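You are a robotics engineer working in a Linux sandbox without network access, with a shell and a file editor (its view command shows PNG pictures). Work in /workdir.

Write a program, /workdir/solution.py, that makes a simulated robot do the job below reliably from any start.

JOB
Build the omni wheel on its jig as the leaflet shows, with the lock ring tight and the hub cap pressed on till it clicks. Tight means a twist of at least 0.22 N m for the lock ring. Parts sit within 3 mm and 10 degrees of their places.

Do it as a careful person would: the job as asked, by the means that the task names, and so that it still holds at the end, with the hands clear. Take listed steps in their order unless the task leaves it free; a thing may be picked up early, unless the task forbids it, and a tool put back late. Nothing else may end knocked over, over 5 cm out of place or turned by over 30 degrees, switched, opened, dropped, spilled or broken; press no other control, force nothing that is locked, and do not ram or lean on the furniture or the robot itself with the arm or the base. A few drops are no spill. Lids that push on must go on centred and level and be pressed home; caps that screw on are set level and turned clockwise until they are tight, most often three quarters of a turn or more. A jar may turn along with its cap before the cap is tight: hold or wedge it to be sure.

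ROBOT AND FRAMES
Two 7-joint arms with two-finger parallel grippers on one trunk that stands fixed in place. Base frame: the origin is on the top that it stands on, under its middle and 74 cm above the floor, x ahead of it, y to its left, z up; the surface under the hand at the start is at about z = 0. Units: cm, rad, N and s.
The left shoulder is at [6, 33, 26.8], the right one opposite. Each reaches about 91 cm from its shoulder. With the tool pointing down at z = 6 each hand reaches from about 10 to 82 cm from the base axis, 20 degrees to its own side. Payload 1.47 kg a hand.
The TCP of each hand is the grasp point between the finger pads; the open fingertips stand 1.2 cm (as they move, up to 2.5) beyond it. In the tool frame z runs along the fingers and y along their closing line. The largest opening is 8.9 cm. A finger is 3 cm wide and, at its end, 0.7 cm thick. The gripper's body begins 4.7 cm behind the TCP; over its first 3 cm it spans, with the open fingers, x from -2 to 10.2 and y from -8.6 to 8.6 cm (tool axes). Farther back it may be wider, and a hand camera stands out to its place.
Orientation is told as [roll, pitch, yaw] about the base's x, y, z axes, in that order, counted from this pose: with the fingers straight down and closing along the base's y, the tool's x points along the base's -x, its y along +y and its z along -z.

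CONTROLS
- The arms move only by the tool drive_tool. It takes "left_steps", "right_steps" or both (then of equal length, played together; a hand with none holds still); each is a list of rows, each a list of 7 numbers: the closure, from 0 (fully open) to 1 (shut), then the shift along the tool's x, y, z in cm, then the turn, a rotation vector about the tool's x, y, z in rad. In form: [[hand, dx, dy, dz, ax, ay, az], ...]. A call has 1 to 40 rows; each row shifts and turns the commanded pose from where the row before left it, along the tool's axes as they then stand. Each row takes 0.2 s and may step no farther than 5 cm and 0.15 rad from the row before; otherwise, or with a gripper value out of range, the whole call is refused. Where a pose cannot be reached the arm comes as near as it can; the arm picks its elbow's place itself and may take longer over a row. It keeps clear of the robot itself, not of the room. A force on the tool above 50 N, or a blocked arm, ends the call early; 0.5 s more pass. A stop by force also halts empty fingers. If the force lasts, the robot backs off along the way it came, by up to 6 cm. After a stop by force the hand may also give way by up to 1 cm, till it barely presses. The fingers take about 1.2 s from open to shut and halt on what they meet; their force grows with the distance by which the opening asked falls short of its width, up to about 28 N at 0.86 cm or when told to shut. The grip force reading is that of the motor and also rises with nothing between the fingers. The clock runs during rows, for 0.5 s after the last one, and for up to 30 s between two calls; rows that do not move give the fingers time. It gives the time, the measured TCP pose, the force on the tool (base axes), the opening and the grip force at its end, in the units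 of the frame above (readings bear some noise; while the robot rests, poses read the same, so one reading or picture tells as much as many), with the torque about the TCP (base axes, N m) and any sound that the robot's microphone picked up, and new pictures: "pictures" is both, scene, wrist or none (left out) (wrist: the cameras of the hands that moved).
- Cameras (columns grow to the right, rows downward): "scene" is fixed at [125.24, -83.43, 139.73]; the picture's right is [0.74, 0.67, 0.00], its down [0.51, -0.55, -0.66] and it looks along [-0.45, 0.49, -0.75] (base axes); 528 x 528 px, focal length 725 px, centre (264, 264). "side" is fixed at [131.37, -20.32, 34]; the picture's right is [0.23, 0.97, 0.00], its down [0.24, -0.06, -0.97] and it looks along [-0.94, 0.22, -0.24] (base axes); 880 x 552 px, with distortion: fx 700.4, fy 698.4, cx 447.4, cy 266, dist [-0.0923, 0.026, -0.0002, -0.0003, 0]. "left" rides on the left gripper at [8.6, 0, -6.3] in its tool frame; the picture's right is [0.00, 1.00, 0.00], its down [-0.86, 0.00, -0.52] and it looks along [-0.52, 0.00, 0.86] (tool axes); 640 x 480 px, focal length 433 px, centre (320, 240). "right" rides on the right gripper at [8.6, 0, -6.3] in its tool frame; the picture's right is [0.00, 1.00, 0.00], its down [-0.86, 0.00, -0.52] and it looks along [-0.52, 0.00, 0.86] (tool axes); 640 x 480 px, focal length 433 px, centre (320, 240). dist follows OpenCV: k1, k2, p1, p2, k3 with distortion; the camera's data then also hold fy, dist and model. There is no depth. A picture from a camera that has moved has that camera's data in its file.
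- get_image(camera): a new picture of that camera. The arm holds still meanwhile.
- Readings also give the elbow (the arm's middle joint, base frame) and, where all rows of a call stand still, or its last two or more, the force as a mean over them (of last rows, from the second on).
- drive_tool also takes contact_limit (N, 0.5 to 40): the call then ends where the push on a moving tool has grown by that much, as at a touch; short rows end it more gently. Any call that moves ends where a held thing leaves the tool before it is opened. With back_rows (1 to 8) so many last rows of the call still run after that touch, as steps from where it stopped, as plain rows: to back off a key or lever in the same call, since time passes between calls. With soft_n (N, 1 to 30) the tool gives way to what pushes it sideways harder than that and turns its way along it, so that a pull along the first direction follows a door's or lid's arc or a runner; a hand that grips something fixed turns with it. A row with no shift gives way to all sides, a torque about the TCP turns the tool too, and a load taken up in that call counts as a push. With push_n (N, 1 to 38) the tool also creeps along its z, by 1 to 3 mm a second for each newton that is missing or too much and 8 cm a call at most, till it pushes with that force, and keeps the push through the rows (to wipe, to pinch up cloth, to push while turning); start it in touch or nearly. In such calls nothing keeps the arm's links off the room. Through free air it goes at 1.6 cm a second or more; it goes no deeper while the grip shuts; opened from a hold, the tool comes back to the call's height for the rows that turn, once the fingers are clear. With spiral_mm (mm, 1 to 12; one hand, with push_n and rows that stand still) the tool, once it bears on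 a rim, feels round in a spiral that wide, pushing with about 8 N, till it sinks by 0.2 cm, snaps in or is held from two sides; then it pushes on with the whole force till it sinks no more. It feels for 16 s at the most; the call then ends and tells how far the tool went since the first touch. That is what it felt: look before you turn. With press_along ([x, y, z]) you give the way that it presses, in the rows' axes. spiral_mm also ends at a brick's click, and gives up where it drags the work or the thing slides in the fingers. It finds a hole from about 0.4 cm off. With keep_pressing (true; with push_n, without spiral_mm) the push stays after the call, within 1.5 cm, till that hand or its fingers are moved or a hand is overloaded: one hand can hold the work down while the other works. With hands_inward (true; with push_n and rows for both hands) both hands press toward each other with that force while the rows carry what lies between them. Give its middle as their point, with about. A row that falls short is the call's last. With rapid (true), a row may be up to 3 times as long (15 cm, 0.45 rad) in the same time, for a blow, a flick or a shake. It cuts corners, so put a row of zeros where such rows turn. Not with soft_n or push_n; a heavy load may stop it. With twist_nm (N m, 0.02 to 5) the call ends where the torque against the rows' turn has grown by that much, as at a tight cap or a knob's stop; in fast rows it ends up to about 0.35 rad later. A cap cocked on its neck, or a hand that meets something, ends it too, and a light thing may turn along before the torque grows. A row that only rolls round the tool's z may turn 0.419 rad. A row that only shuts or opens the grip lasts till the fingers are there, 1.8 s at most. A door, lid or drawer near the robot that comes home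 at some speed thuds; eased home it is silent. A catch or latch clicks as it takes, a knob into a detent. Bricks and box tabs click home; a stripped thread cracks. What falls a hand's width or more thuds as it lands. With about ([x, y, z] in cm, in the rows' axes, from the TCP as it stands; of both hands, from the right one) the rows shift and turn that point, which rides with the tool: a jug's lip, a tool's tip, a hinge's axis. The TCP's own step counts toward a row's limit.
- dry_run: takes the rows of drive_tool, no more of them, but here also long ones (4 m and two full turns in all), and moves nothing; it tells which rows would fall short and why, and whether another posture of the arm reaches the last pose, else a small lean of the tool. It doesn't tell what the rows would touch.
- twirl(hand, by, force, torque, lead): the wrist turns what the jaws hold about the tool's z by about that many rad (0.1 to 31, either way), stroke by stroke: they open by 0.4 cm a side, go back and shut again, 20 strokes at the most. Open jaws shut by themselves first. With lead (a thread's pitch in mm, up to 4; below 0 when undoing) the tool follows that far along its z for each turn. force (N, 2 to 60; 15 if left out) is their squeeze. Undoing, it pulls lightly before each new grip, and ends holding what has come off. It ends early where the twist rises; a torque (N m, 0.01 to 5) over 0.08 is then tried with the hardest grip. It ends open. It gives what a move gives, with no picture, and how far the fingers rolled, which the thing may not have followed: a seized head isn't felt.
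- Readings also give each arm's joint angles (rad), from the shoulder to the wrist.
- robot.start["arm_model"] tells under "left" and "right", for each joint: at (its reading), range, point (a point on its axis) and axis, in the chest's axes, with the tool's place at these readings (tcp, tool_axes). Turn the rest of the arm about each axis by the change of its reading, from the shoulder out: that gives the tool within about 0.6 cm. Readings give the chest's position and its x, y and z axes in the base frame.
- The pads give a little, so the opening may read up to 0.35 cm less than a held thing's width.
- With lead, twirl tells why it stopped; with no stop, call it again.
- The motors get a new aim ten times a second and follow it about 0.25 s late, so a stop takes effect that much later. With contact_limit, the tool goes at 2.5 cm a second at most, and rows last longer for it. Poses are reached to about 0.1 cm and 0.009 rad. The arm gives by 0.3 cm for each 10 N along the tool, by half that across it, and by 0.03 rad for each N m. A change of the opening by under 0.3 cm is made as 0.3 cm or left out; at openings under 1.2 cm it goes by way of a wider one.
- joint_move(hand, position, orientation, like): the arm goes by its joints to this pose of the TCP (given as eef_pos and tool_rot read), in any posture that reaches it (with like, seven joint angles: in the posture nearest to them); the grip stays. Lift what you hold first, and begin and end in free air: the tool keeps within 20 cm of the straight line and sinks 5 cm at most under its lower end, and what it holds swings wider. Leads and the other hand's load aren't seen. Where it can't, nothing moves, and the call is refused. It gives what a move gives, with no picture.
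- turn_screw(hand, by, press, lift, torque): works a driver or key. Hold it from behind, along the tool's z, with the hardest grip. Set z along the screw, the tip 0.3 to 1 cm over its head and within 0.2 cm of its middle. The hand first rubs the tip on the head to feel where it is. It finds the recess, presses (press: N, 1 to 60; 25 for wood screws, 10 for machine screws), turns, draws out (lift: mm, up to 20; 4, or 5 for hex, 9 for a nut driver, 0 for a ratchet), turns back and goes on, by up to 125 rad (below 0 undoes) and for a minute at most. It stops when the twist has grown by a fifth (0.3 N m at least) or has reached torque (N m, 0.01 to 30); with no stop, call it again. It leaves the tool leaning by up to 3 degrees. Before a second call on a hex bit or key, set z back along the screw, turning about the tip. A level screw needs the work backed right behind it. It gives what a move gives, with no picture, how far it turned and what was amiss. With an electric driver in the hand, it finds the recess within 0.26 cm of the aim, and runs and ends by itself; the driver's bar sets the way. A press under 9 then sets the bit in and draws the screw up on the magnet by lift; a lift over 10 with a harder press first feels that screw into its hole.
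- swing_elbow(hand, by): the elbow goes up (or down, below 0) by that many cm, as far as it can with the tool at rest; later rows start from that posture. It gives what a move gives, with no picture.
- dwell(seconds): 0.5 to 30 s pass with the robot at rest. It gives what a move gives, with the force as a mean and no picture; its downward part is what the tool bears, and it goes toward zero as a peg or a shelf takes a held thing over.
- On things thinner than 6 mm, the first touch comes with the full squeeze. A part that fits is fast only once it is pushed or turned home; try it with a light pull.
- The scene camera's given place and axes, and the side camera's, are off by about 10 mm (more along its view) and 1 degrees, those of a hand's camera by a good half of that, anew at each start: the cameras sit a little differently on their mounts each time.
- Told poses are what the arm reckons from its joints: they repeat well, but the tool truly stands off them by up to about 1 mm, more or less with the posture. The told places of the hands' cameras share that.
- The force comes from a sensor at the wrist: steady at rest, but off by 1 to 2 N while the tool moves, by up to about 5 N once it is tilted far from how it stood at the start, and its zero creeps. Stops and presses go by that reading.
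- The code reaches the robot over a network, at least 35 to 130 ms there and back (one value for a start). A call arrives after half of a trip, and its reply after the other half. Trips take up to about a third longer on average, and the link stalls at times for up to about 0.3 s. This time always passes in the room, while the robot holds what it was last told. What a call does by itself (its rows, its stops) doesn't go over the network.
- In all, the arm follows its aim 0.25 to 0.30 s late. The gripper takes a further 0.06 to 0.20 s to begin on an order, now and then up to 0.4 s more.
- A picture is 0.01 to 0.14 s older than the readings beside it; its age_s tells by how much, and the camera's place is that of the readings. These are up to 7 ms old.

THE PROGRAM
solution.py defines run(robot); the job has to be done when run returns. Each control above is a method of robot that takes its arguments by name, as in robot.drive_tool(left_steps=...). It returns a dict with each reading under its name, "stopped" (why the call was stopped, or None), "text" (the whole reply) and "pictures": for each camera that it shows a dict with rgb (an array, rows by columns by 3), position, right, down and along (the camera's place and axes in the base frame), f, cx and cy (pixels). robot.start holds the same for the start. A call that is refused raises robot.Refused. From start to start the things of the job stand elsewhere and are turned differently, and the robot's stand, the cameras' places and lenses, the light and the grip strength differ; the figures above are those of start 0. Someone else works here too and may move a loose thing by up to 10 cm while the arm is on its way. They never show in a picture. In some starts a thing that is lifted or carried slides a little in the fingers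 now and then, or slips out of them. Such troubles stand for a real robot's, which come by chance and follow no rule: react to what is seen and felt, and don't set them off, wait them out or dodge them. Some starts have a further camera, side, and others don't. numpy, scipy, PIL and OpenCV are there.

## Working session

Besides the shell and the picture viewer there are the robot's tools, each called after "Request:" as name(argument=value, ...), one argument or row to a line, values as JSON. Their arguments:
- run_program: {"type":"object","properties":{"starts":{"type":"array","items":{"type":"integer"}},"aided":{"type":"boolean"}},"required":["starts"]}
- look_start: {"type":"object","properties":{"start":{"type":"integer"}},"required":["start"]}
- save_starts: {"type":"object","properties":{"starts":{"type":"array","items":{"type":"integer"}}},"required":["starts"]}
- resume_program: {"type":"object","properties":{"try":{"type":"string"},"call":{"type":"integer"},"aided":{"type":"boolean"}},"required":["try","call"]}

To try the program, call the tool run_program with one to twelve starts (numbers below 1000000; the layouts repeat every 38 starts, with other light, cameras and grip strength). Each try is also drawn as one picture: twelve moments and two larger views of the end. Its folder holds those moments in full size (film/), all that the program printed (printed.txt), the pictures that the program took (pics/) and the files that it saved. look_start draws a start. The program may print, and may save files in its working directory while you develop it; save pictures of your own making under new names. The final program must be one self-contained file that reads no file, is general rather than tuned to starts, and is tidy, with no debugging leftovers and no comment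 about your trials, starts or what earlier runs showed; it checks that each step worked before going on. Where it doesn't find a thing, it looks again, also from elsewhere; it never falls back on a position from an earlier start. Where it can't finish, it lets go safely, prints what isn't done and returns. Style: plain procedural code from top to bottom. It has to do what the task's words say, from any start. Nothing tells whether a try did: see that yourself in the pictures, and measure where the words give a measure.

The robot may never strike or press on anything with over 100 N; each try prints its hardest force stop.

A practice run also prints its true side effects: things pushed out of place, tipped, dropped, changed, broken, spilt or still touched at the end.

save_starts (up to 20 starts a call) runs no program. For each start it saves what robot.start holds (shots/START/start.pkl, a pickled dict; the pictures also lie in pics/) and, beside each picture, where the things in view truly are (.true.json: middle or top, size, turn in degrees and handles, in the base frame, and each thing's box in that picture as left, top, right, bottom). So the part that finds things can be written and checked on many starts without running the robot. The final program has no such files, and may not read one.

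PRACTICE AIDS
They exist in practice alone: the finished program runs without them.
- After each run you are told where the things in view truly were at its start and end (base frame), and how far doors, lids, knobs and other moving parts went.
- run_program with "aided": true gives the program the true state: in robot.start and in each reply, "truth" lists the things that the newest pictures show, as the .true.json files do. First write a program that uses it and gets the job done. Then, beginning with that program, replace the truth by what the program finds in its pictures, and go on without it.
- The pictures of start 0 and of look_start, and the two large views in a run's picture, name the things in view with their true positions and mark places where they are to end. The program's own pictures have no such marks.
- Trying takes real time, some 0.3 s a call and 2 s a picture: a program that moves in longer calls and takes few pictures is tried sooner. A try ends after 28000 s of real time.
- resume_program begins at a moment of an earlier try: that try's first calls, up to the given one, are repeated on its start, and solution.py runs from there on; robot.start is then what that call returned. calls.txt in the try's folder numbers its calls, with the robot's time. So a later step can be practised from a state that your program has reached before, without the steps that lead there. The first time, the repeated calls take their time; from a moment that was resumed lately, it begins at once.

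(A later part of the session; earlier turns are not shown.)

```bash
cd /workdir; cat src/f_find.py
```

```text
# ---------------------------------------------------------------- finding things

SEEN = {kind: [] for kind in SHAPES}  # where things not yet built in were last seen: (score, pose); over 1 if from close by
BUILT = {}  # name: (kind, pose) of the jig and of the parts on it
COMPASS = np.arange(12) * np.pi / 6


def pieces(kind, pose, swell=1.0):
    return [apply(pose, piece * swell) for piece in SHAPES[kind]]


def screens_for(kind):
    """What may be mistaken for a loose part of this kind."""
    alike = {"hub": ("jig",), "grooved plate": ("jig",), "roller": ("roller",)}.get(kind, ())
    return [NOW["leaflet"]] + [piece for other, pose in BUILT.values() if other in alike for piece in pieces(other, pose, 1.1)]


def hiding(name=None):
    """What may hide a part: the leaflet and the wheel, save for the part of this name."""
    return [NOW["leaflet"]] + [piece for other, part in BUILT.items() if other != name for piece in pieces(*part, 1.03)]


def note(shot):
    """Brings what is known of the loose things up to date with a picture."""
    close = shot["name"] in HANDS
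    eye = camera(shot)
    middle, reach = (shift(*(eye[:2, 3] + 20 * eye[:2, 2])), 20 + eye[2, 3]) if close else (shift(35, 0), 70)

    def in_view(pose):
        corners = apply(pose, oblong(2, 2, 0, 2))
        return apart(pose, middle) < reach - 3 and visible(shot, corners[None], [NOW["leaflet"]]).all()

    for kind in SHAPES:
        if kind not in BUILT:
            level = shift(z=BOARD_TOP + ROLLER_R) if kind == "roller" else np.eye(4)
            new = [(score + close, pose) for score, pose in spot(shot, kind, level @ middle, reach, screens_for(kind)) if score > 0.45]
            if close:
                SEEN[kind] = new + [old for old in SEEN[kind] if not in_view(old[1]) and all(apart(old[1], p) > 3 for _, p in new)]
            else:
                SEEN[kind] += [one for one in new if all(apart(one[1], pose) > 4 for _, pose in SEEN[kind])]


def furnish(wanted=None, place=None):
    """Enters what stands on the table as obstacles, except for the wanted part at its place."""
    for name in [name for name in ROOM if name[0] in ("loose", "built")]:
        del ROOM[name]
    for kind, sightings in SEEN.items():
        for i, (score, pose) in enumerate(sightings):
            if score > 1.65 and not (kind == wanted and (kind != "roller" or apart(pose, place) < 2.2)):
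                ROOM["loose", kind, i] = prism(pose, np.vstack(SHAPES[kind]), -0.5 if kind == "roller" else 0.0)
    for name, (kind, pose) in BUILT.items():
        for i, piece in enumerate(SHAPES[kind][-2:] if kind == "jig" else [np.vstack(SHAPES[kind])]):
            ROOM["built", name, i] = prism(pose, piece, 0.2)


def obstacles(group):
    return [name for name in ROOM if name[0] == group]


def fence(leaflet, doubt):
    """Enters the leaflet and the wall behind it as obstacles."""
    NOW["leaflet"] = apply(leaflet, LEAFLET * (1.02 + 0.02 * doubt))
    face = leaflet @ LEAFLET_FACE
    ROOM["leaflet"] = np.vstack([prism(leaflet, LEAFLET), np.r_[face[:3, 2], face[:3, 2] @ face[:3, 3]]]) + [0, 0, 0, doubt]
    back, arms = leaflet[:3, 1], NOW["arms at start"]
    ROOM["wall"] = -np.array([np.r_[back, max(back @ leaflet[:3, 3] + 13.5 - doubt, (arms[:, :3] @ back + arms[:, 3]).max() + 0.5)]])


def fixed_views():
    return [look(name) for name in NOW["robot"].start["pictures"] if name not in HANDS]


def turning_views():
    """Pictures all round from both hands, each raised and turned on the spot."""
    for hand in HANDS:
        with contextlib.suppress(Trouble):
            rise(hand, max(1.0, 36 - tool(hand)[2, 3]))
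            for angle in np.sign(joints(hand)[6]) * np.array([2.5, 1.5, 0.5, -0.5, -1.5, -2.5]):
                glide(hand, tool(hand) @ shift(yaw=angle - joints(hand)[6]))
                yield look(hand)
    yield from fixed_views()


def find_leaflet(shots):
    """Fences the leaflet off if one of these pictures shows it; a picture from a hand counts for more."""
    found = [(shot["name"] in HANDS, score, pose) for shot in shots for score, pose in [spot_leaflet(shot)] if score > 0.42]
    if found:
        close, _, pose = max(found, key=lambda item: 0.2 * item[0] + item[1])
        fence(pose, 1.5 if close else 4.0)
        return close, pose


def wider_views(middle):
    """Further and further looks for something that was not found: from the fixed cameras, then from all over the table."""
    yield
    for shot in fixed_views():
        note(shot)
    yield
    spots = [shift(x, y) for x in (8, 30, 52, 76) for y in (-66, -44, -22, 0, 22, 44, 66)]
    for place in [middle] + sorted(spots, key=lambda place: apart(place, middle)):
        if min(gap_to(ROOM[name], place[None, :3, 3], 0) for name in ("wall", "leaflet")) > 0:
            hand = "left" if place[1, 3] > 0 else "right"
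            furnish()
            outward = np.arctan2(place[1, 3] + 33 * SIDE[hand], place[0, 3] - 6)
            shot = view(hand, place[:3, 3] * [1, 1, 0], 38, outward + np.array([0.7, -0.7, 1.4, -1.4, 2.2, -2.2, 3.1]))
            for shot in [shot] + fixed_views()[:1] if shot else []:
                note(shot)
            yield


def views_round(point, far):
    """Pictures of a point from three sides, by whichever hand gets there."""
    furnish()
    for hand in sorted(NOW["ready"], key=lambda hand: hand != NOW["busy"]):
        set_jaws(hand, OPEN)
        yaw, roll = heading(tool(hand) @ DOWN), joints(hand)[6]
        shots = [view(hand, point, far, yaw + roll - turn + np.array([0, 0.3, -0.3, 0.6, -0.6]))
                 for turn in np.copysign(1, roll) * np.array([2.0, 0.0, -2.0])]
        shots = [shot for shot in shots if shot]
        if len(shots) >= 2:
            return shots
    raise Trouble("no hand gets a look at it")


def places(kind):
    """Places where a thing may be, the likeliest first, each at most three times."""
    tried = []
    middle = next((pose for _, pose in SEEN[kind]), BUILT["jig"][1] if BUILT else shift(35, 0))
    for _ in wider_views(middle):
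        for _ in range(12):
            merit = [score - 0.5 * sum(apart(pose, old) < 3 for old in tried) for score, pose in SEEN[kind]]
            if max(merit, default=0) < 0.45:
                break
            tried.append(SEEN[kind].pop(int(np.argmax(merit)))[1])
            yield tried[-1]


def freedom(kind, shift_by=0.0, lift_by=0.0, tilt_by=0.0, turn_by=0.0):
    """Slack for a fit, without the turns that the part's shape doesn't show."""
    return [shift_by, shift_by, lift_by, tilt_by * (kind != "roller"), tilt_by, turn_by * (PERIOD[kind] > 0)]


def locate(shot, kind, guess):
    """The exact pose of a loose part near the guess, or None."""
    found = [(score - 0.02 * apart(pose, guess), pose) for score, pose in spot(shot, kind, guess, 13, screens_for(kind)) if score > 0.35]
    screens = hiding()
    for _, pose in sorted(found, key=lambda item: -item[0])[:2]:
        pose = snap(shot, kind, pose, 1.0, 0.08 if "plate" in kind else PERIOD[kind] / 2, screens)
        pose, share = fit([shot], kind, pose, freedom(kind, 1.0, 1.0 * (kind == "roller"), 0.0, 0.2), screens)
        if share > SURE[kind]:
            return pose


def calibrate(hand, jig):
    """Measures the jig from four sides, and with it how the hand's camera sits on its mount."""
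    outward = np.arctan2(jig[1, 3] + 33 * SIDE[hand], jig[0, 3] - 6)
    shots = []
    for turn, ahead, aside, far in ((0.8, 3, 5, 21), (2.3, -2, -5, 25), (-2.3, 3, -5, 20), (-0.8, -2, 5, 23)):
        yaw = outward + turn * -np.sign(joints(hand)[6] if not shots else shots[0]["roll"])
        shot = view(hand, apply(shift(*jig[:2, 3], 0, yaw), (ahead, aside, 0)), far, yaw + np.array([0, 0.3, -0.3, 0.6, -0.6]))
        if shot:
            shot["roll"] = shots[0]["roll"] if shots else joints(hand)[6]
            shots.append(shot)
    if len(shots) >= 3:
        pose, share = fit(shots, "jig", jig, [1, 1, 0.02, 0.004, 0.004, 0.1], spans=(24, 18, 12, 8, 5, 3, 2.5), mount=True)
        if share > SURE["jig"]:
            for shot in shots:
                note(shot)
            NOW["ready"].append(hand)
            return shift(*pose[:3, 3], heading(pose))
    MOUNT[hand] = np.zeros(6)


def survey(robot):
    """Finds the leaflet and the jig, and makes the hands' cameras exact."""
    NOW.update(robot=robot, reading=robot.start, heard="", busy=None, ready=[], tight=False)
    for hand in HANDS:
        NOW[hand] = {"closure": 0.0, "load": None, "aim": tool(hand), "setbacks": 0}
        ROOM[hand] = prism(shift(6, -33 * SIDE[hand]), turned([(6.6, 1.3)]))
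    NOW["arms at start"] = np.vstack([standing(hand) for hand in HANDS])
    shots = [shot_of(robot.start, name) for name in robot.start["pictures"]]
    leaflet = find_leaflet(shots) or next(filter(None, (find_leaflet([shot]) for shot in turning_views())), None)
    if not leaflet:
        raise Trouble("the leaflet is nowhere to be seen")
    for shot in sorted(shots, key=lambda shot: shot["name"] != "scene"):
        note(shot)
    for guess in places("jig"):
        hands = sorted(HANDS, key=lambda hand: abs(apart(guess, shift(6, -33 * SIDE[hand])) - 45))
        shot = view(hands[0], guess[:3, 3], 32, sorted(COMPASS, key=lambda yaw: abs(wrap(yaw - heading(tool(hands[0]) @ DOWN)))))
        found = spot(shot, "jig", guess, 12, [NOW["leaflet"]]) if shot else []
        jig = calibrate(hands[0], found[0][1]) if found and found[0][0] > 0.6 else None
        if jig is not None:
            break
    else:
        raise Trouble("the jig is nowhere to be seen")
    BUILT["jig"], SEEN["jig"] = ("jig", jig), []
    furnish()
    face = leaflet[1] @ LEAFLET_FACE
    shot = view(hands[0], apply(face, (0, 3, 12)), 28, heading(face) + np.pi / 2 + np.array([0, 0.3, -0.3, 0.6, -0.6]))
    find_leaflet([shot] if shot else [])
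    calibrate(hands[1], jig)
```

```bash
cd /workdir; cat src/g_job.py
```

```text
# ---------------------------------------------------------------- handling parts

PARTS = {"hub": 1, "grooved plate": 1, "roller": 6, "cover plate": 1, "lock ring": 1, "hub cap": 1}
# width in the fingers, opening round it, height of the fingertips over the part's origin, turn of the tool against the part
GRIP = {"hub": (2.8, 5.4, 1.6, np.pi / 6), "grooved plate": (6.8, 8.2, 0.15, np.pi / 2), "roller": (2.67, 4.0, -0.3, 0.0),
        "cover plate": (4.28, 6.0, 0.55, 0.0), "lock ring": (4.55, 6.2, 0.25, 0.0), "hub cap": (2.76, 4.5, 0.4, 0.0)}
PLATE_BY_RIM = (4.8, 6.2, 0.3, np.pi / 2)  # leaning fingers reach the rim round the plate's hole with their corners
# heights of the part's origin where it first meets the wheel and where it is home, and the part that it is aimed by
SEAT = {"hub": (JIG_POST, JIG_SEAT, "jig"), "grooved plate": (8.1, 3.7, "hub"), "roller": (5.3, 4.3, "grooved plate"),
        "cover plate": (8.1, 4.6, "grooved plate"), "lock ring": (8.1, 6.9, "cover plate"), "hub cap": (8.1, 8.0, "lock ring")}
HOME = {"lock ring": 6.0, "hub cap": 7.4}
PITCH = 0.15
TWIST = 0.35  # N m, safely above the 0.22 that counts as tight
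ROLLER_DROP = 0.7  # the spokes keep the fingers from going lower
HOVER = 9.0
DIRECT = {"hub": 0.35, "grooved plate": 0.0, "roller": 0.45, "cover plate": 0.25, "lock ring": 0.0, "hub cap": 0.25}  # greatest lean for building


def grip_of(kind, tilt):
    return PLATE_BY_RIM if kind == "grooved plate" and tilt else GRIP[kind]


def holds(kind, tilt):
    """Poses of the tool, in the part's frame, that grip it with the fingers leaning by this much."""
    width, _, tips, first = grip_of(kind, tilt)
    corner = 1.5 * np.sign(tilt)
    middling = np.clip(0.45 / np.tan(2 * abs(tilt) + 1e-6), -0.3, 1.2)  # keeps the line of contact well inside the pads
    lean = shift(x=-np.sign(tilt) * middling) @ frame(rotation=spin(1, tilt)) @ shift(x=corner, z=-tip_reach(width))
    step = SIXTH if kind == "cover plate" else PERIOD[kind] or np.pi / 6
    return [shift(z=tips, yaw=first + yaw) @ DOWN @ lean for yaw in np.arange(0, 2 * np.pi - 0.01, step)]


def seats(kind):
    """The poses at which the part may be let go on the wheel."""
    _, height, under = SEAT[kind]
    base = BUILT[under][1]
    if kind == "roller":
        weight = np.exp(1j * SIXTH * np.arange(6))  # the loose plate tips if its load is more lopsided than one roller
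        lopsided = np.abs(weight + sum(weight[k] for k in range(6) if ("roller", k) in BUILT))
        empty = [k for k in range(6) if ("roller", k) not in BUILT]
        empty = [k for k in empty if lopsided[k] < 1.1] or empty
        return [bay(k) @ shift(z=ROLLER_DROP, yaw=turn) for k in empty for turn in (0, np.pi)]
    return [shift(*base[:2, 3], height, heading(base) + yaw) for yaw in np.arange(0, 2 * np.pi - 0.01, PERIOD[kind] or np.pi / 12)]


def bay(k):
    plate = BUILT["grooved plate"][1]
    return shift(*plate[:2, 3], SEAT["roller"][1], heading(plate) + k * SIXTH) @ shift(x=ROLLER_ORBIT, yaw=np.pi / 2)


def way_down(hand, kind, hold, targets, top, ignore):
    """The easiest of these targets to bring a part down to from this height: (cost, postures, target)."""
    extra = hand_balls(GRIP[kind][0] + 1.0, (kind, np.linalg.inv(hold)))
    options = [(*posture(hand, [shift(z=z) @ target @ hold for z in np.linspace(top - target[2, 3], 0, 3)], extra, ignore, -0.5), target)
               for target in targets]
    return min(options, key=lambda option: option[0], default=(np.inf, None, None))


def way_to_seat(hand, kind, hold):
    top = SEAT[kind][0] + (6 if kind in ("hub", "roller") else 4)
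    return way_down(hand, kind, hold, seats(kind), top, obstacles("built"))


def on_wheel(pose):
    return apart(pose, BUILT["jig"][1]) < 7 and pose[2, 3] > 2.4


def plan_grip(kind, pose, dice):
    """The best way to take the part: (hand, hold, tilt, postures, whether it can go straight on to the wheel)."""
    furnish(kind, pose)
    mounted = obstacles("built") if on_wheel(pose) else []
    best = (np.inf, None)
    for ignore in (mounted, mounted + obstacles("loose")):
        for tilt in (0.0, 0.1, -0.1, 0.2, -0.2, 0.3, -0.3, 0.4, -0.4, 0.5, -0.5, 0.6, -0.6, 0.75, -0.75, 0.9, 1.05):
            if best[0] < 8 * abs(tilt) or kind == "grooved plate" and 0 < abs(tilt) < 0.45:
                continue
            for hand in NOW["ready"]:
                extra = hand_balls(grip_of(kind, tilt)[1])
                ways = [(*posture(hand, [shift(z=z) @ pose @ hold for z in (HOVER, HOVER / 2, 0)], extra, ignore, -0.6), hold)
                        for hold in holds(kind, tilt)]
                cost, postures, hold = min(ways, key=lambda way: way[0] + dice())
                if postures is not None:
                    onward = way_to_seat(hand, kind, hold)[0] if abs(tilt) <= DIRECT[kind] and not mounted else np.inf
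                    cost += 8 * abs(tilt) + min(onward, 9) + (hand != NOW["busy"]) + NOW[hand]["setbacks"]
                    best = min(best, (cost, (hand, hold, tilt, postures, np.isfinite(onward))), key=lambda option: option[0])
        if best[1]:
            NOW["busy"] = best[1][0]
            return best[1]
    raise Trouble("no hand reaches it")


def take(kind, guess, dice):
    """Looks at the part, grips it and lifts it. Gives the hand and whether it can go straight on to the wheel."""
    hand, hold, tilt, postures, _ = plan_grip(kind, guess, dice)
    set_jaws(hand, grip_of(kind, tilt)[1])
    travel(hand, postures)
    first = look(hand)
    note(first)
    pose = locate(first, kind, guess)
    if pose is None:
        raise Trouble("it is not where it seemed to be")
    hand, hold, tilt, postures, direct = plan_grip(kind, pose, dice)
    width, wide = grip_of(kind, tilt)[:2]
    set_jaws(hand, wide)
    travel(hand, postures)
    glide(hand, shift(z=4.5) @ pose @ hold)
    second = look(hand)
    screens = hiding()
    pose, _ = fit([first, second], kind, pose, freedom(kind, 1.0, 1.0, 0.0, 0.2), screens, (14, 9, 5, 3, 2.5))
    for level in np.array([0.0, BOARD_TOP]) + ROLLER_R * (kind == "roller"):
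        if abs(pose[2, 3] - level) < 0.4:
            pose = shift(z=level - pose[2, 3]) @ pose
    pose, share = fit([second], kind, pose, freedom(kind, 1.0, 0.0, 0.0, 0.2), screens, (12, 8, 5, 3, 2.5))
    if share < SURE[kind]:
        note(second)
        raise Trouble("it has been moved")
    goal = pose @ hold
    glide(hand, shift(z=4.5) @ goal)
    if glide(hand, goal, contact_limit=5) and tool(hand)[2, 3] > goal[2, 3] + 0.3:
        raise Trouble("the fingers met something")
    set_jaws(hand, width - 1.3)
    shot = look(hand)
    pose, share = fit([shot], kind, pose, freedom(kind, 0.5, 0.0, 0.0, 0.1), screens, (12, 8, 5, 3, 2.5))
    if abs(opening(hand) - width) > 0.35 or share < 0.8 * SURE[kind]:
        raise Trouble("the grip is not right")
    SEEN[kind] = [(score, other) for score, other in SEEN[kind] if kind == "roller" and apart(other, pose) > 2.2]
    NOW[hand]["load"] = (kind, np.linalg.inv(tool(hand)) @ pose)
    NOW[hand]["gripped"] = (NOW[hand]["load"][1], seen_in_hand(hand, shot)[0])
    NOW["origin"] = pose[:3, 3]
    rise(hand, HOVER)
    return hand, direct


def seen_in_hand(hand, shot):
    """The load's pose in the tool's frame as the picture shows it, and how well it shows; it can move only along the pads."""
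    kind, load = NOW[hand]["load"]
    slack = [0.5, 0.05, 0.5, 0.01, 0.2, 0.01]
    tries = [fit([shot], kind, tool(hand) @ load, slack, (), spans, about=tool(hand)) for spans in ((5, 3, 2.5), (30, 20, 12, 6, 3, 2.5))]
    pose, share = max(tries, key=lambda found: found[1])
    return np.linalg.inv(tool(hand)) @ pose, share


def check_load(hand, shot):
    """Corrects the load's pose by what it has slid since it was gripped; gives the tool's pose in the part's frame.

    A picture tells little along the line of sight, so a change along it counts as a slide downward as far as it can.
    """
    kind, (load, before) = NOW[hand]["load"][0], NOW[hand]["gripped"]
    after, share = seen_in_hand(hand, shot)
    if share < 0.7 * SURE[kind]:
        raise Trouble("it has shifted in the fingers")
    change = between(before, after)
    sight = apply(np.linalg.inv(before), EYE[:3, 3])
    sight /= np.linalg.norm(sight)
    change[:3] -= sight * np.clip(change[:2] @ sight[:2] / (sight[:2] @ sight[:2]), -0.35, 0.35)
    change[3:] *= np.linalg.norm(change[3:]) > (0.1 if kind == "roller" else 0.05)
    NOW[hand]["load"] = (kind, load @ nudge(change))
    return np.linalg.inv(load @ nudge(change))


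def load_at(hand):
    return tool(hand) @ NOW[hand]["load"][1]


def let_go(hand, height):
    kind, pose = NOW[hand]["load"][0], load_at(hand)
    set_jaws(hand, opening(hand) + (0.75 if kind == "roller" else 1.1))
    NOW[hand]["load"] = None
    rise(hand, height)
    return pose


def put_down(hand):
    """Lowers the held part till it stands and lets go of it."""
    kind = NOW[hand]["load"][0]
    level = ROLLER_R * (kind == "roller")
    for height, pace, force in ((1.0, 0.5, 4), (-0.4, 0.2, 3)):
        if glide(hand, shift(z=level + height - load_at(hand)[2, 3]) @ tool(hand), pace=pace, contact_limit=force):
            break
    pose = let_go(hand, HOVER)
    SEEN[kind].append((2.0, shift(*pose[:2, 3], level, heading(pose))))


def set_aside(hand):
    """Stands the held part on a free spot of the table from which a hand can bring it to the wheel."""
    kind, load = NOW[hand]["load"]
    hold, here, jig = np.linalg.inv(load), load_at(hand), BUILT["jig"][1]
    furnish()
    room = 3.5 + np.linalg.norm(np.vstack(SHAPES[kind])[:, :2], axis=1).max()
    corners = np.array([NOW["origin"][:2], jig[:2, 3], (14, -33), (14, 33)])
    spots = np.random.default_rng(0).dirichlet([0.6, 1, 0.4, 0.4], 300) @ corners
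    spots = np.c_[spots, np.full(len(spots), 0.5)]
    gaps = np.min([gap_to(faces, spots[:, None], 0) - 4 * (name in ("leaflet", *HANDS)) for name, faces in ROOM.items()], 0)
    spots = spots[(gaps > room) & (np.linalg.norm(spots, axis=1) > 12 + room)]
    for x, y, _ in spots[np.argsort(np.linalg.norm(spots - jig[:3, 3], axis=1) + 0.3 * np.linalg.norm(spots - here[:3, 3], axis=1))][:40]:
        rest = shift(x, y, ROLLER_R * (kind == "roller"))
        cost, postures, target = way_down(hand, kind, hold, [rest @ shift(yaw=yaw) for yaw in COMPASS], HOVER, ())
        if cost < 3 and any(way_down(other, kind, holds(kind, 0.0)[0], [target, target @ shift(yaw=np.pi)], HOVER, ())[0]
                            + way_to_seat(other, kind, holds(kind, 0.0)[0])[0] < 6 for other in NOW["ready"]):
            break
    else:
        raise Trouble("there is no free spot for it")
    travel(hand, postures)
    with contextlib.suppress(Trouble):
        hold = check_load(hand, look(hand))
    glide(hand, shift(z=3.8) @ target @ hold)
    put_down(hand)


# ---------------------------------------------------------------- building

def remeasure(shots, name, extra=()):
    """Measures a part on the jig anew; the hub and the plates have some play and may have turned."""
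    kind, pose = BUILT[name]
    screens = hiding(name) + list(extra)
    best = (0.6 * SURE[kind], pose)
    for turn in (0.0, 0.06, -0.06, 0.12, -0.12) if PERIOD[kind] == SIXTH else (0.0,):
        found, share = fit(shots, kind, pose @ shift(yaw=turn), freedom(kind, 0.3, 0.0, 0.0, 0.1), screens, (7, 4, 3, 2.5))
        if share > best[0] and apart(found, pose) < 0.35:
            best = (share + 0.05, found)
    BUILT[name] = (kind, best[1])
    for k in range(6):
        if ("roller", k) in BUILT:
            BUILT["roller", k] = ("roller", bay(k))


def bring(hand):
    """Carries the held part to its seat and lowers it till it stands. Gives the seat."""
    kind, load = NOW[hand]["load"]
    mouth, height, under = SEAT[kind]
    furnish()
    _, postures, seat = way_to_seat(hand, kind, np.linalg.inv(load))
    if postures is None:
        raise Trouble("the hand can't reach the seat")
    travel(hand, postures)
    for _ in range(3):
        shot = look(hand)
        hold = check_load(hand, shot)
        remeasure([shot], under, pieces(kind, load_at(hand), 1.05))
        seat = min(seats(kind), key=lambda other: np.linalg.norm(between(seat, other)))
        above = shift(z=mouth + 0.7 - seat[2, 3]) @ seat
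        glide(hand, above @ hold)
        hold = check_load(hand, look(hand))
        glide(hand, above @ hold)
        if kind == "roller":
            glide(hand, seat @ hold, pace=0.3, contact_limit=4)
        else:
            glide(hand, shift(z=-0.4) @ seat @ hold, pace=0.25, contact_limit=4)
            if load_at(hand)[2, 3] > height + 0.45:
                press(hand, 6, spiral_mm=4)
        if load_at(hand)[2, 3] < seat[2, 3] + (0.2 if kind == "roller" else 0.45):
            return seat
        rise(hand, mouth + 4 - load_at(hand)[2, 3])
    raise Trouble("it doesn't go on")


def press(hand, force, **options):
    down = tool(hand)[:3, :3].T @ [0, 0, -1]
    drive(hand, [[NOW[hand]["closure"]] + [0.0] * 6] * 6, push_n=force, press_along=down.tolist(), **options)


def judge(shots, name, kind, seat):
    """Where the pictures show the part near its seat (None if they don't), and whether it is home."""
    slack = freedom(kind, 0.5, 0.5, 0.1 * (kind != "hub cap"), 0.1)  # the cap is too round to show a lean
    pose, share = fit(shots, kind, seat, slack, hiding(name), (12, 7, 4, 3, 2.5))
    if share < 0.6 * SURE[kind]:
        return None, False
    off = between(seat, pose)
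    return pose, np.linalg.norm(off[:2]) < 0.35 and off[2] + 1.5 * np.linalg.norm(off[3:5]) < 0.3 and abs(off[5]) < 0.2


def inspect(hand, kind):
    """Looks over the wheel from three sides and notes which parts of this kind are home, and which lie askew on it."""
    _, height, under = SEAT[kind]
    height = HOME.get(kind, height)
    furnish()
    yaw, roll = heading(tool(hand) @ DOWN), joints(hand)[6]
    shots = [view(hand, (*BUILT[under][1][:2, 3], height + 1), 20, yaw + roll - turn + np.array([0, 0.3, -0.3, 0.6, -0.6]))
             for turn in np.copysign(1, roll) * np.array([2.0, 0.0, -2.0])]
    shots = [shot for shot in shots if shot]
    if len(shots) < 2:
        raise Blocked("the wheel can't be looked over")
    if kind == "roller":
        remeasure(shots, under)
    base = BUILT[under][1]
    spots = {(kind, k): bay(k) for k in range(6)} if kind == "roller" else {kind: shift(*base[:2, 3], height, heading(base))}
    SEEN[kind] = [(score, pose) for score, pose in SEEN[kind] if not on_wheel(pose)]
    for name, seat in spots.items():
        pose, home = judge(shots, name, kind, seat)
        BUILT.pop(name, None)
        if home:
            BUILT[name] = (kind, seat if kind == "roller" else shift(*pose[:2, 3], height, heading(pose)))
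        elif pose is not None:
            SEEN[kind].append((3.0, pose))


def screw_on(hand, seat):
    """Runs the lock ring down in long strokes and tightens it; tells whether it came tight."""
    width = GRIP["lock ring"][0]
    set_jaws(hand, width + 1.2)
    NOW[hand]["load"] = None
    rolls = np.linspace(-2.8, 2.8, 15)
    sweep = np.c_[np.tile(joints(hand)[:6], (len(rolls), 1)), rolls]
    make_room(hand, sweep)
    barred = rolls[leeway(hand, sweep, hand_balls(width + 1.2), obstacles("built")) < 0.3]
    first = barred[barred < joints(hand)[6]].max(initial=-3.2) + 0.4
    last = barred[barred > joints(hand)[6]].min(initial=3.2) - 0.4

    def roll_to(angle, **options):
        turn = angle - joints(hand)[6]
        steps = int(abs(turn) / 0.4) + 1
        rows = [[NOW[hand]["closure"], 0, 0, 0, 0, 0, turn / steps] for _ in range(steps)]
        lead = PITCH * turn / (2 * np.pi) if options else 0.0
        rows.insert(steps // 2, [NOW[hand]["closure"], 0, 0, lead, 0, 0, 0])
        NOW[hand]["aim"] = NOW[hand]["aim"] @ shift(z=lead, yaw=turn)
        return drive(hand, rows, **options)

    def new_grip(angle):
        set_jaws(hand, width + 1.2)
        roll_to(angle)
        glide(hand, shift(*seat[:2, 3], HOME["lock ring"] + 0.15, heading(NOW[hand]["aim"] @ DOWN)) @ holds("lock ring", 0.0)[0])

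    left = 2 * np.pi * ((seat[2, 3] - HOME["lock ring"]) / PITCH - 0.6)
    while left > 0.1 and last - first > 1:
        new_grip(first)
        set_jaws(hand, width - 1.3)
        if roll_to(min(last, first + left), twist_nm=0.2):
            break
        left -= last - first
    for _ in range(8):
        new_grip((first + last) / 2)
        stopped = order("twirl", hand=hand, by=6.3, force=20, torque=TWIST, lead=10 * PITCH)
        if "rose to the torque" in str(stopped):
            break
    set_jaws(hand, width + 1.6)
    return "rose to the torque" in str(stopped)


def press_on(hand, seat):
    """Presses the hub cap home, in the fingers first and then, if it hasn't clicked, with their tips."""
    for force in (10, 16):
        if "snap" not in NOW["heard"]:
            press(hand, force)
    if "snap" not in NOW["heard"]:
        let_go(hand, 3.5)
        set_jaws(hand, 0.0)
        tips = shift(*seat[:2, 3], seat[2, 3] + CAP_HIGH + tip_reach(0.0), heading(tool(hand) @ DOWN)) @ DOWN
        glide(hand, shift(z=1.0) @ tips)
        glide(hand, shift(z=-1.0) @ tips, pace=0.25, contact_limit=4)
        press(hand, 30)


def recover():
    """Leaves both hands empty and above the things on the table."""
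    for hand in HANDS:
        for step in (set_aside, put_down):
            if NOW[hand]["load"] and opening(hand) > OPEN * (1 - NOW[hand]["closure"]) + 0.6:
                with contextlib.suppress(Trouble):
                    rise(hand, max(0.1, 10 - load_at(hand)[2, 3]))
                    step(hand)
        if NOW[hand]["load"]:
            kind = NOW[hand]["load"][0]
            SEEN[kind].append((2.0, shift(*load_at(hand)[:2, 3], ROLLER_R * (kind == "roller"))))
            NOW[hand]["load"] = None
            order("dwell", seconds=2)
        if tool(hand)[2, 3] < 11:
            with contextlib.suppress(Trouble):
                set_jaws(hand, min(OPEN, opening(hand) + 1))
                rise(hand, 13 - tool(hand)[2, 3])


def count(kind):
    return sum(other == kind for other, _ in BUILT.values())


def mount(kind):
    """Fetches one part of this kind and builds it in, trying again where a step fails."""
    dice, before = np.random.default_rng(len(BUILT)), count(kind)
    for hand in HANDS:
        NOW[hand]["setbacks"] = 0
    for attempt, guess in zip(range(14), places(kind)):
        at_wheel = False
        try:
            hand, direct = take(kind, guess, lambda: dice.uniform(0, 0.3 * attempt))
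            if not direct:
                set_aside(hand)
                continue
            NOW["heard"], at_wheel = "", True
            seat = bring(hand)
            if kind == "lock ring":
                NOW["tight"] = screw_on(hand, seat)
            elif kind == "hub cap":
                press_on(hand, seat)
            if NOW[hand]["load"]:
                let_go(hand, 6)
            else:
                rise(hand, 6)
        except Trouble as trouble:
            print(f"{kind}: {trouble}")
            NOW[NOW["busy"]]["setbacks"] += 3 * isinstance(trouble, Blocked)
            recover()
        if at_wheel:
            inspect(hand, kind)
            if count(kind) > before:
                return
            print(f"{kind}: it isn't home")
    raise Trouble(f"the {kind} could not be put on")


def run(robot):
    try:
        survey(robot)
        for kind, number in PARTS.items():
            for _ in range(2 * number):
                if count(kind) < number:
                    mount(kind)
            if count(kind) < number:
                raise Trouble(f"a {kind} is missing")
            if kind == "lock ring" and not NOW["tight"]:
                raise Trouble("the lock ring is on, but not tight")
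        print("The wheel is built.")
    except Trouble as trouble:
        print(f"Stopped: {trouble}. Not put on: {', '.join(kind for kind, number in PARTS.items() if count(kind) < number)}.")
    recover()
    for hand in HANDS:
        if tool(hand)[2, 3] < 20:
            with contextlib.suppress(Trouble):
                rise(hand, 22 - tool(hand)[2, 3])
```

```bash
cd /workdir; cat devrun.py dev.py ed.py x_drop.py lint.py; cat /tmp/v4.py
```

```text
import glob,pickle,json,sys,traceback,time as _time
for _f in sorted(glob.glob(globals().get('SRC','/workdir/src')+'/*.py')): exec(compile(open(_f).read(),_f,'exec'))
np.set_printoptions(precision=2,suppress=True,linewidth=170)
_JM=[]; _N=[0,0]; _T0=_time.time()
def V(p): return between(np.eye(4),p)
def P4(p): return '(%.2f %.2f %.2f y%.1f t%.1f)'%(*p[:3,3],np.degrees(heading(p)),np.degrees(np.arccos(np.clip(abs(p[2,2]),0,1))))
_LOG=open('log.txt','w')
def log(*a): _print(f'[{_N[1]} t={NOW["reading"]["clock"]:.0f} r={_time.time()-_T0:.0f}]',*a,flush=True,file=_LOG)
_print=print
def print(*a,**k): _print(f'[{_N[1]}]',*a,**k); log('!!',*a)
_look=look; _order=order; _fit=fit
def look(name):
    s=_look(name); _N[0]+=1; s['n']=_N[0]
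    d={k:v for k,v in s.items() if k not in('rgb','depth')}
    d['rgb']=cv2.imencode('.png',s['rgb'])[1]; d['hid']=cv2.imencode('.png',s['depth'])[1]
    d['reading']={k:v for k,v in NOW['reading'].items() if k!='pictures'}; d['mount']=MOUNT[s['name']].copy(); d['call']=_N[1]
    d['state']=dict(SEEN=SEEN,BUILT=BUILT,ROOM=ROOM,MOUNT=MOUNT,NOW={k:v for k,v in NOW.items() if k not in('robot','reading')})
    pickle.dump(d,open(f's{_N[0]:03d}.pkl','wb')); return s
def order(control,**a):
    _N[1]+=1
    if control=='joint_move':
        h=a['hand']; rec=dict(n=_N[1],hand=h,q0=joints(h),q1=np.array(a['like']),other=joints(OTHER[h]),w=opening(h),load=NOW[h]['load'],room=dict(ROOM),ok=True); _JM.append(rec)
    try: return _order(control,**a)
    except Trouble as e:
        if 'refused' in str(e):
            _N[1]-=1
            if control=='joint_move': rec['ok']=False; log('refused',h,rec['q0'],rec['q1'],rec['other'])
        raise
    finally:
        r=NOW['reading']
        if control!='get_image':
            t=[l for l in r['text'].split('chest axes')[-1].split('\n')[1:]+r['text'].split('right_elbow')[-1].split('chest position')[0].split('\n')[1:] if l and 'joints allow' not in l and 'stops so far' not in l]
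            h=a.get('hand') or ('left' if 'left_steps' in a else 'right')
            if t or 'push_n' in a: log('   ',control,{k:v for k,v in a.items() if k in('push_n','twist_nm','spiral_mm','contact_limit')},P4(tool(h)),'F',r[h+'_wrist_force'],'T',r[h+'_ft_torque'],' | '.join(t).replace('the force on the tool changed by as much as was asked','touch').split('; the commanded')[0][:200])
def truth(name): return [t for t in NOW['reading'].get('truth',[]) if t['name']=={'hub':'wheel hub'}.get(name,name)]
def fit(shots,kind,pose,slack,*a,**k):
    p,sh=_fit(shots,kind,pose,slack,*a,**k); T=truth(kind); o=''
    if T:
        t=min(T,key=lambda t:np.hypot(t['centre'][0]-p[0,3],t['centre'][1]-p[1,3])); z=t['centre'][2] if kind=='roller' else t['foot_top_z'][0]
        o='  err %.2f %.2f %.2f'%(p[0,3]-t['centre'][0],p[1,3]-t['centre'][1],p[2,3]-z)+(' yaw %.0f'%np.degrees(wrap(heading(p)-np.radians(t['yaw']),PERIOD[kind]/(1+(kind=='roller')))) if PERIOD[kind] else '')+(' tilt %s'%t['tilt'] if t['tilt'] not in(0,90) else '')
    log('  fit',sys._getframe(1).f_code.co_name,kind,[s.get('n') for s in shots],P4(p),'%.2f'%sh,o,MOUNT[shots[0]['name']]*[1,1,1,57,57,57] if k.get('mount') else ''); return p,sh
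def _wrap(name,show):
    f=globals()[name]
    def g(*a,**k):
        r=f(*a,**k); log(name,show(r,*a)); return r
    globals()[name]=g
_wrap('plan_grip',lambda r,kind,pose,*a:f'{kind} {P4(pose)} {r[0]} tilt {r[2]} direct {r[4]} q {r[3][-1]}')
_wrap('fence',lambda r,p,d:f'{P4(p)} {d}')
_wrap('check_load',lambda r,h,s:f'{between(NOW[h]["gripped"][0],NOW[h]["load"][1])} w {opening(h)}')
_wrap('bring',lambda r,h:f'{P4(r)} part {P4(tool(h)@NOW[h]["load"][1])} q {joints(h)}')
_wrap('mount',lambda r,k:f'=========== {k} done')
_wrap('judge',lambda r,s,n,k,seat:f'{n} {r[1]} {None if r[0] is None else between(seat,r[0])}')
_run=run
def run(robot):
    try: _run(robot)
    except Exception: traceback.print_exc(file=sys.stdout)
    log('end'); pickle.dump(_JM,open('jm.pkl','wb'))
import glob,pickle,json
for _f in sorted(glob.glob('/workdir/src/*.py')): exec(compile(open(_f).read(),_f,'exec'))
from sheet import sheet
np.set_printoptions(precision=3,suppress=True,linewidth=170)
def old_shot(pic,hand,width=8.88):
    cam=frame(pic['position'],Rotation.from_matrix(np.c_[pic['right'],pic['down'],pic['along']]).as_matrix())
    s=dict(rgb=pic['rgb'],camera=cam,hand=hand,focal=np.array([pic['f'],pic.get('fy',pic['f'])]),centre=np.array([pic['cx'],pic['cy']])-.5,dist=pic.get('dist',[0,0]))
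    s['hidden']=np.zeros(pic['rgb'].shape[:2],np.uint8)
    if hand: s['hidden'][320:,:175]=1; s['hidden'][320:,480:]=1
    return s
def overlay(shot,items,sc=2,half=None,screens=(),gam=.7):
    im=cv2.resize(((shot['rgb'][:,:,::-1]/255.)**gam*280).clip(0,255).astype(np.uint8),None,fx=sc,fy=sc,interpolation=cv2.INTER_CUBIC)
    for kind,pose in items:
        p,n,t,f=edges(shot,kind,pose,2.5,screens)
        if len(p)==0: continue
        uv=project(shot,apply(pose,p))
        for a,b,ok in zip(uv,t,f):
            cv2.circle(im,tuple((((a+.5)*sc-.5)*16).astype(int)),14,(0,255,255) if ok and np.linalg.norm(a-b)<1.2 else (255,0,255),-1,cv2.LINE_AA,4)
    if half:
        u,v=(project(shot,apply(items[0][1],[[0,0,1.]]))[0]*sc); im=cv2.getRectSubPix(im,(int(2*half*sc),)*2,(float(u),float(v)))
    return im
def load(run,n):
    d=pickle.load(open(f"/workdir/runs/{run}/s{n:03d}.pkl",'rb'))
    d.setdefault('name',d.get('hand') or 'side'); d['hand']=d['name']; d['rgb']=cv2.imdecode(d['rgb'],1); d['depth']=cv2.imdecode(d['hid'],0)
    if d['depth'].max()<=1: d['depth']=(1-d['depth'])*255
    return d
def tool_of(d,h=None):
    h=h or d['hand']; r=d['reading']
    return frame(r[h+'_eef_pos'],Rotation.from_euler('xyz',r[h+'_tool_rot']).as_matrix())@DOWN
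def start(n):
    st=pickle.load(open(f'/workdir/shots/{n}/start.pkl','rb')); NOW['reading']=st
    for h in HANDS: NOW[h]={'closure':0,'load':None}
    for h in MOUNT: MOUNT[h]=np.zeros(6)
    return st
def things(n):
    T={}
    for f in glob.glob(f'/workdir/shots/{n}/pics/*.true.json'):
        for t in json.load(open(f))['things']: T[(t['name'],tuple(t['centre']))]=t
    return list(T.values())
def restore(d):
    st=d['state']
    for k in('SEEN','BUILT','ROOM','MOUNT'): globals()[k].clear(); globals()[k].update(st[k])
    NOW.update(st['NOW']); NOW['reading']=d['reading']
V=lambda p:between(np.eye(4),p)
def P4(p): return '(%.2f %.2f %.2f y%.1f t%.1f)'%(*p[:3,3],np.degrees(heading(p)),np.degrees(np.arccos(np.clip(abs(p[2,2]),0,1))))
def tp(d,kind,near=None):
    T=[t for t in d['reading'].get('truth',[]) if t['name']=={'hub':'wheel hub'}.get(kind,kind)]
    if not T: return None
    t=min(T,key=lambda t:np.hypot(t['centre'][0]-near[0],t['centre'][1]-near[1])) if near is not None else T[0]
    return shift(*t['centre'][:2],t['centre'][2] if kind=='roller' else t['foot_top_z'][0],np.radians(t['yaw']+90*(kind=='roller')))
def sub(f,a,b):
    f=f if '/' in f or f.endswith('.py') else [x for x in __import__('glob').glob('/workdir/src/*.py') if x.split('/')[-1][0]==f][0]
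    s=open(f).read(); assert s.count(a)==1,(f,s.count(a),a); open(f,'w').write(s.replace(a,b))
def swap(f,name,new):
    """replace a top-level function"""
    import re
    f=[x for x in __import__('glob').glob('/workdir/src/*.py') if x.split('/')[-1][0]==f][0]
    s=open(f).read(); m=re.search(r'^def '+name+r'\(.*?(?=^\S|\Z)',s[:],re.S|re.M)
    i=s.index('def '+name+'(') if s.startswith('def '+name+'(') else s.index('\ndef '+name+'(')+1
    m=re.compile(r'\n\n\n(?=\S)|\Z').search(s,i)
    t=s[m.start():]
    open(f,'w').write(s[:i]+new.strip('\n')+(t if t else '\n') if new.strip() else s[:i].rstrip('\n')+(t if t else '\n'))
def toss(hand,kind,aim,dice,tilt=0.0,fast=False):
    furnish()
    hold=np.linalg.inv(NOW[hand]['load'][1])
    for k in range(60):
        yaw=dice.uniform(0,6.28); z=dice.uniform(9.5,12)+3*(tilt>0)
        target=shift(*aim,z,yaw)@frame(rotation=spin(1,tilt*dice.choice([-1,1])))
        way=dice.uniform(0,6.28); step=np.array([np.cos(way),np.sin(way),0])*(4.5 if fast else 0.3)
        c,q=posture(hand,[shift(*(step*j))@target@hold for j in (-2,0,2)],hand_balls(8,NOW[hand]['load']),(),0)
        if q is not None and c<3: break
    else: raise Trouble('no toss')
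    travel(hand,q)
    s=tool(hand)[:3,:3].T@step
    rows=[[NOW[hand]['closure'] if j<0 else 0.0,*map(float,s),0,0,0] for j in range(4)]
    NOW[hand]['closure']=0.0; NOW[hand]['load']=None
    with contextlib.suppress(Trouble): drive(hand,rows)
    NOW[hand]['aim']=tool(hand)
    order('dwell',seconds=3)
    rise(hand,6)
    shots=views_round((*aim,2),30)
    log('DROP',kind,'aim',np.round(aim,1),[s['n'] for s in shots],[t for t in truth(kind) if kind!='roller' or t['centre'][2]!=2.4])
    T=[t for t in truth(kind) if kind!='roller']
    if T and np.hypot(*(np.array(T[0]['centre'][:2])-aim))>5:
        shots=views_round(T[0]['centre'],26); log('DROP',kind,'aim',T[0]['centre'][:2],[s['n'] for s in shots],truth(kind))
    for s in shots: note(s)

def way_to_seat(*a): return (0.0,None,None)
def run(robot):
  try:
    seed=int(abs(robot.start['left_eef_pos'][0]*1000+robot.start['right_eef_pos'][1]*77)); dice=np.random.default_rng(seed)
    survey(robot)
    jig=BUILT['jig'][1]
    for i,kind in enumerate(['hub','lock ring','hub cap']):
      for attempt,guess in zip(range(6),places(kind)):
        try:
            hand,_=take(kind,guess,lambda:0)
            near=dice.uniform()<0.4
            for _ in range(200):
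                a=dice.uniform(0,6.28); r=dice.uniform(1,7) if near else dice.uniform(12,26)
                aim=jig[:2,3]+r*np.array([np.cos(a),np.sin(a)])
                furnish()
                if near or min(gap_to(f,np.array([[*aim,0.3]]),0) for f in ROOM.values())>5 and np.linalg.norm(aim)>20: break
            toss(hand,kind,aim,dice,tilt=0.0 if near else dice.uniform(0.9,1.4),fast=dice.uniform()<0.7)
            break
        except Trouble as t:
            print(kind,t); NOW[NOW['busy']]['setbacks']+=5; recover()
  except Exception: traceback.print_exc(file=sys.stdout)
import ast,builtins,symtable,sys
src=open('/workdir/final.py').read(); top=symtable.symtable(src,'f','exec')
G={s.get_name() for s in top.get_symbols() if s.is_assigned() or s.is_imported() or s.is_namespace()}
used=set(); FN={n.name for n in ast.parse(src).body if isinstance(n,ast.FunctionDef)}
def walk(t):
    for s in t.get_symbols():
        if s.is_global() and s.is_referenced():
            used.add(s.get_name())
            if s.get_name() not in G and not hasattr(builtins,s.get_name()): print('undefined',s.get_name(),'in',t.get_name())
        if t is not top and s.is_local() and s.is_assigned() and s.get_name() in FN: print('shadows',s.get_name(),'in',t.get_name())
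    for c in t.get_children(): walk(c)
walk(top); print('unused',G-used-{'run'})
print('long lines',sum(len(l)>130 for l in src.splitlines()))
exec(open('/workdir/dev.py').read())
import time,re
cases=[('019_start15','grooved plate',[24,25,26]),('020_start21','grooved plate',[23,24,25]),('020_start22','cover plate',[89,90,91])]
for f in sorted(glob.glob('runs/021*/log.txt')):
    for l in open(f):
        m=re.search(r'DROP (.*) aim .*? (\[\d+, \d+(, \d+)?\])',l) or re.search(r'fit judge (grooved plate) (\[.*?\]).*tilt',l)
        if m: cases.append((f.split('/')[1]+'/',m[1],eval(m[2])))
ims=[]
for run,kind,ns in cases:
    S=[load(run.rstrip('/') if 0 else run[:-1] if run.endswith('/') else run,n) for n in ns]; restore(S[-1])
    pt=apply(camera(S[0]),(0,0,25)); pt=BUILT['jig'][1][:3,3]+[0,0,2]
    t=time.time(); F=hunt(S,kind,pt,screens_for(kind),hiding()); t=time.time()-t
    p,sh=fit(S,kind,F[0][1],freedom(kind,.5,.5,.1,.1),hiding(),(8,5,3,2.5))
    T=[x for x in S[-1]['reading']['truth'] if x['name']==kind]
    mid=apply(p,(0,0,np.vstack(SHAPES[kind])[:,2].max()/2))
    print(run,kind,'%.1fs'%t,'%.2f'%F[0][0],P4(F[0][1]),'->',P4(p),'%.2f'%sh,T and ((mid-T[0]['centre']).round(1),T[0]['tilt']))
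    ims.append(overlay(S[0],[(kind,p)],1,130))
sheet(ims,'/tmp/a.png',6)
```

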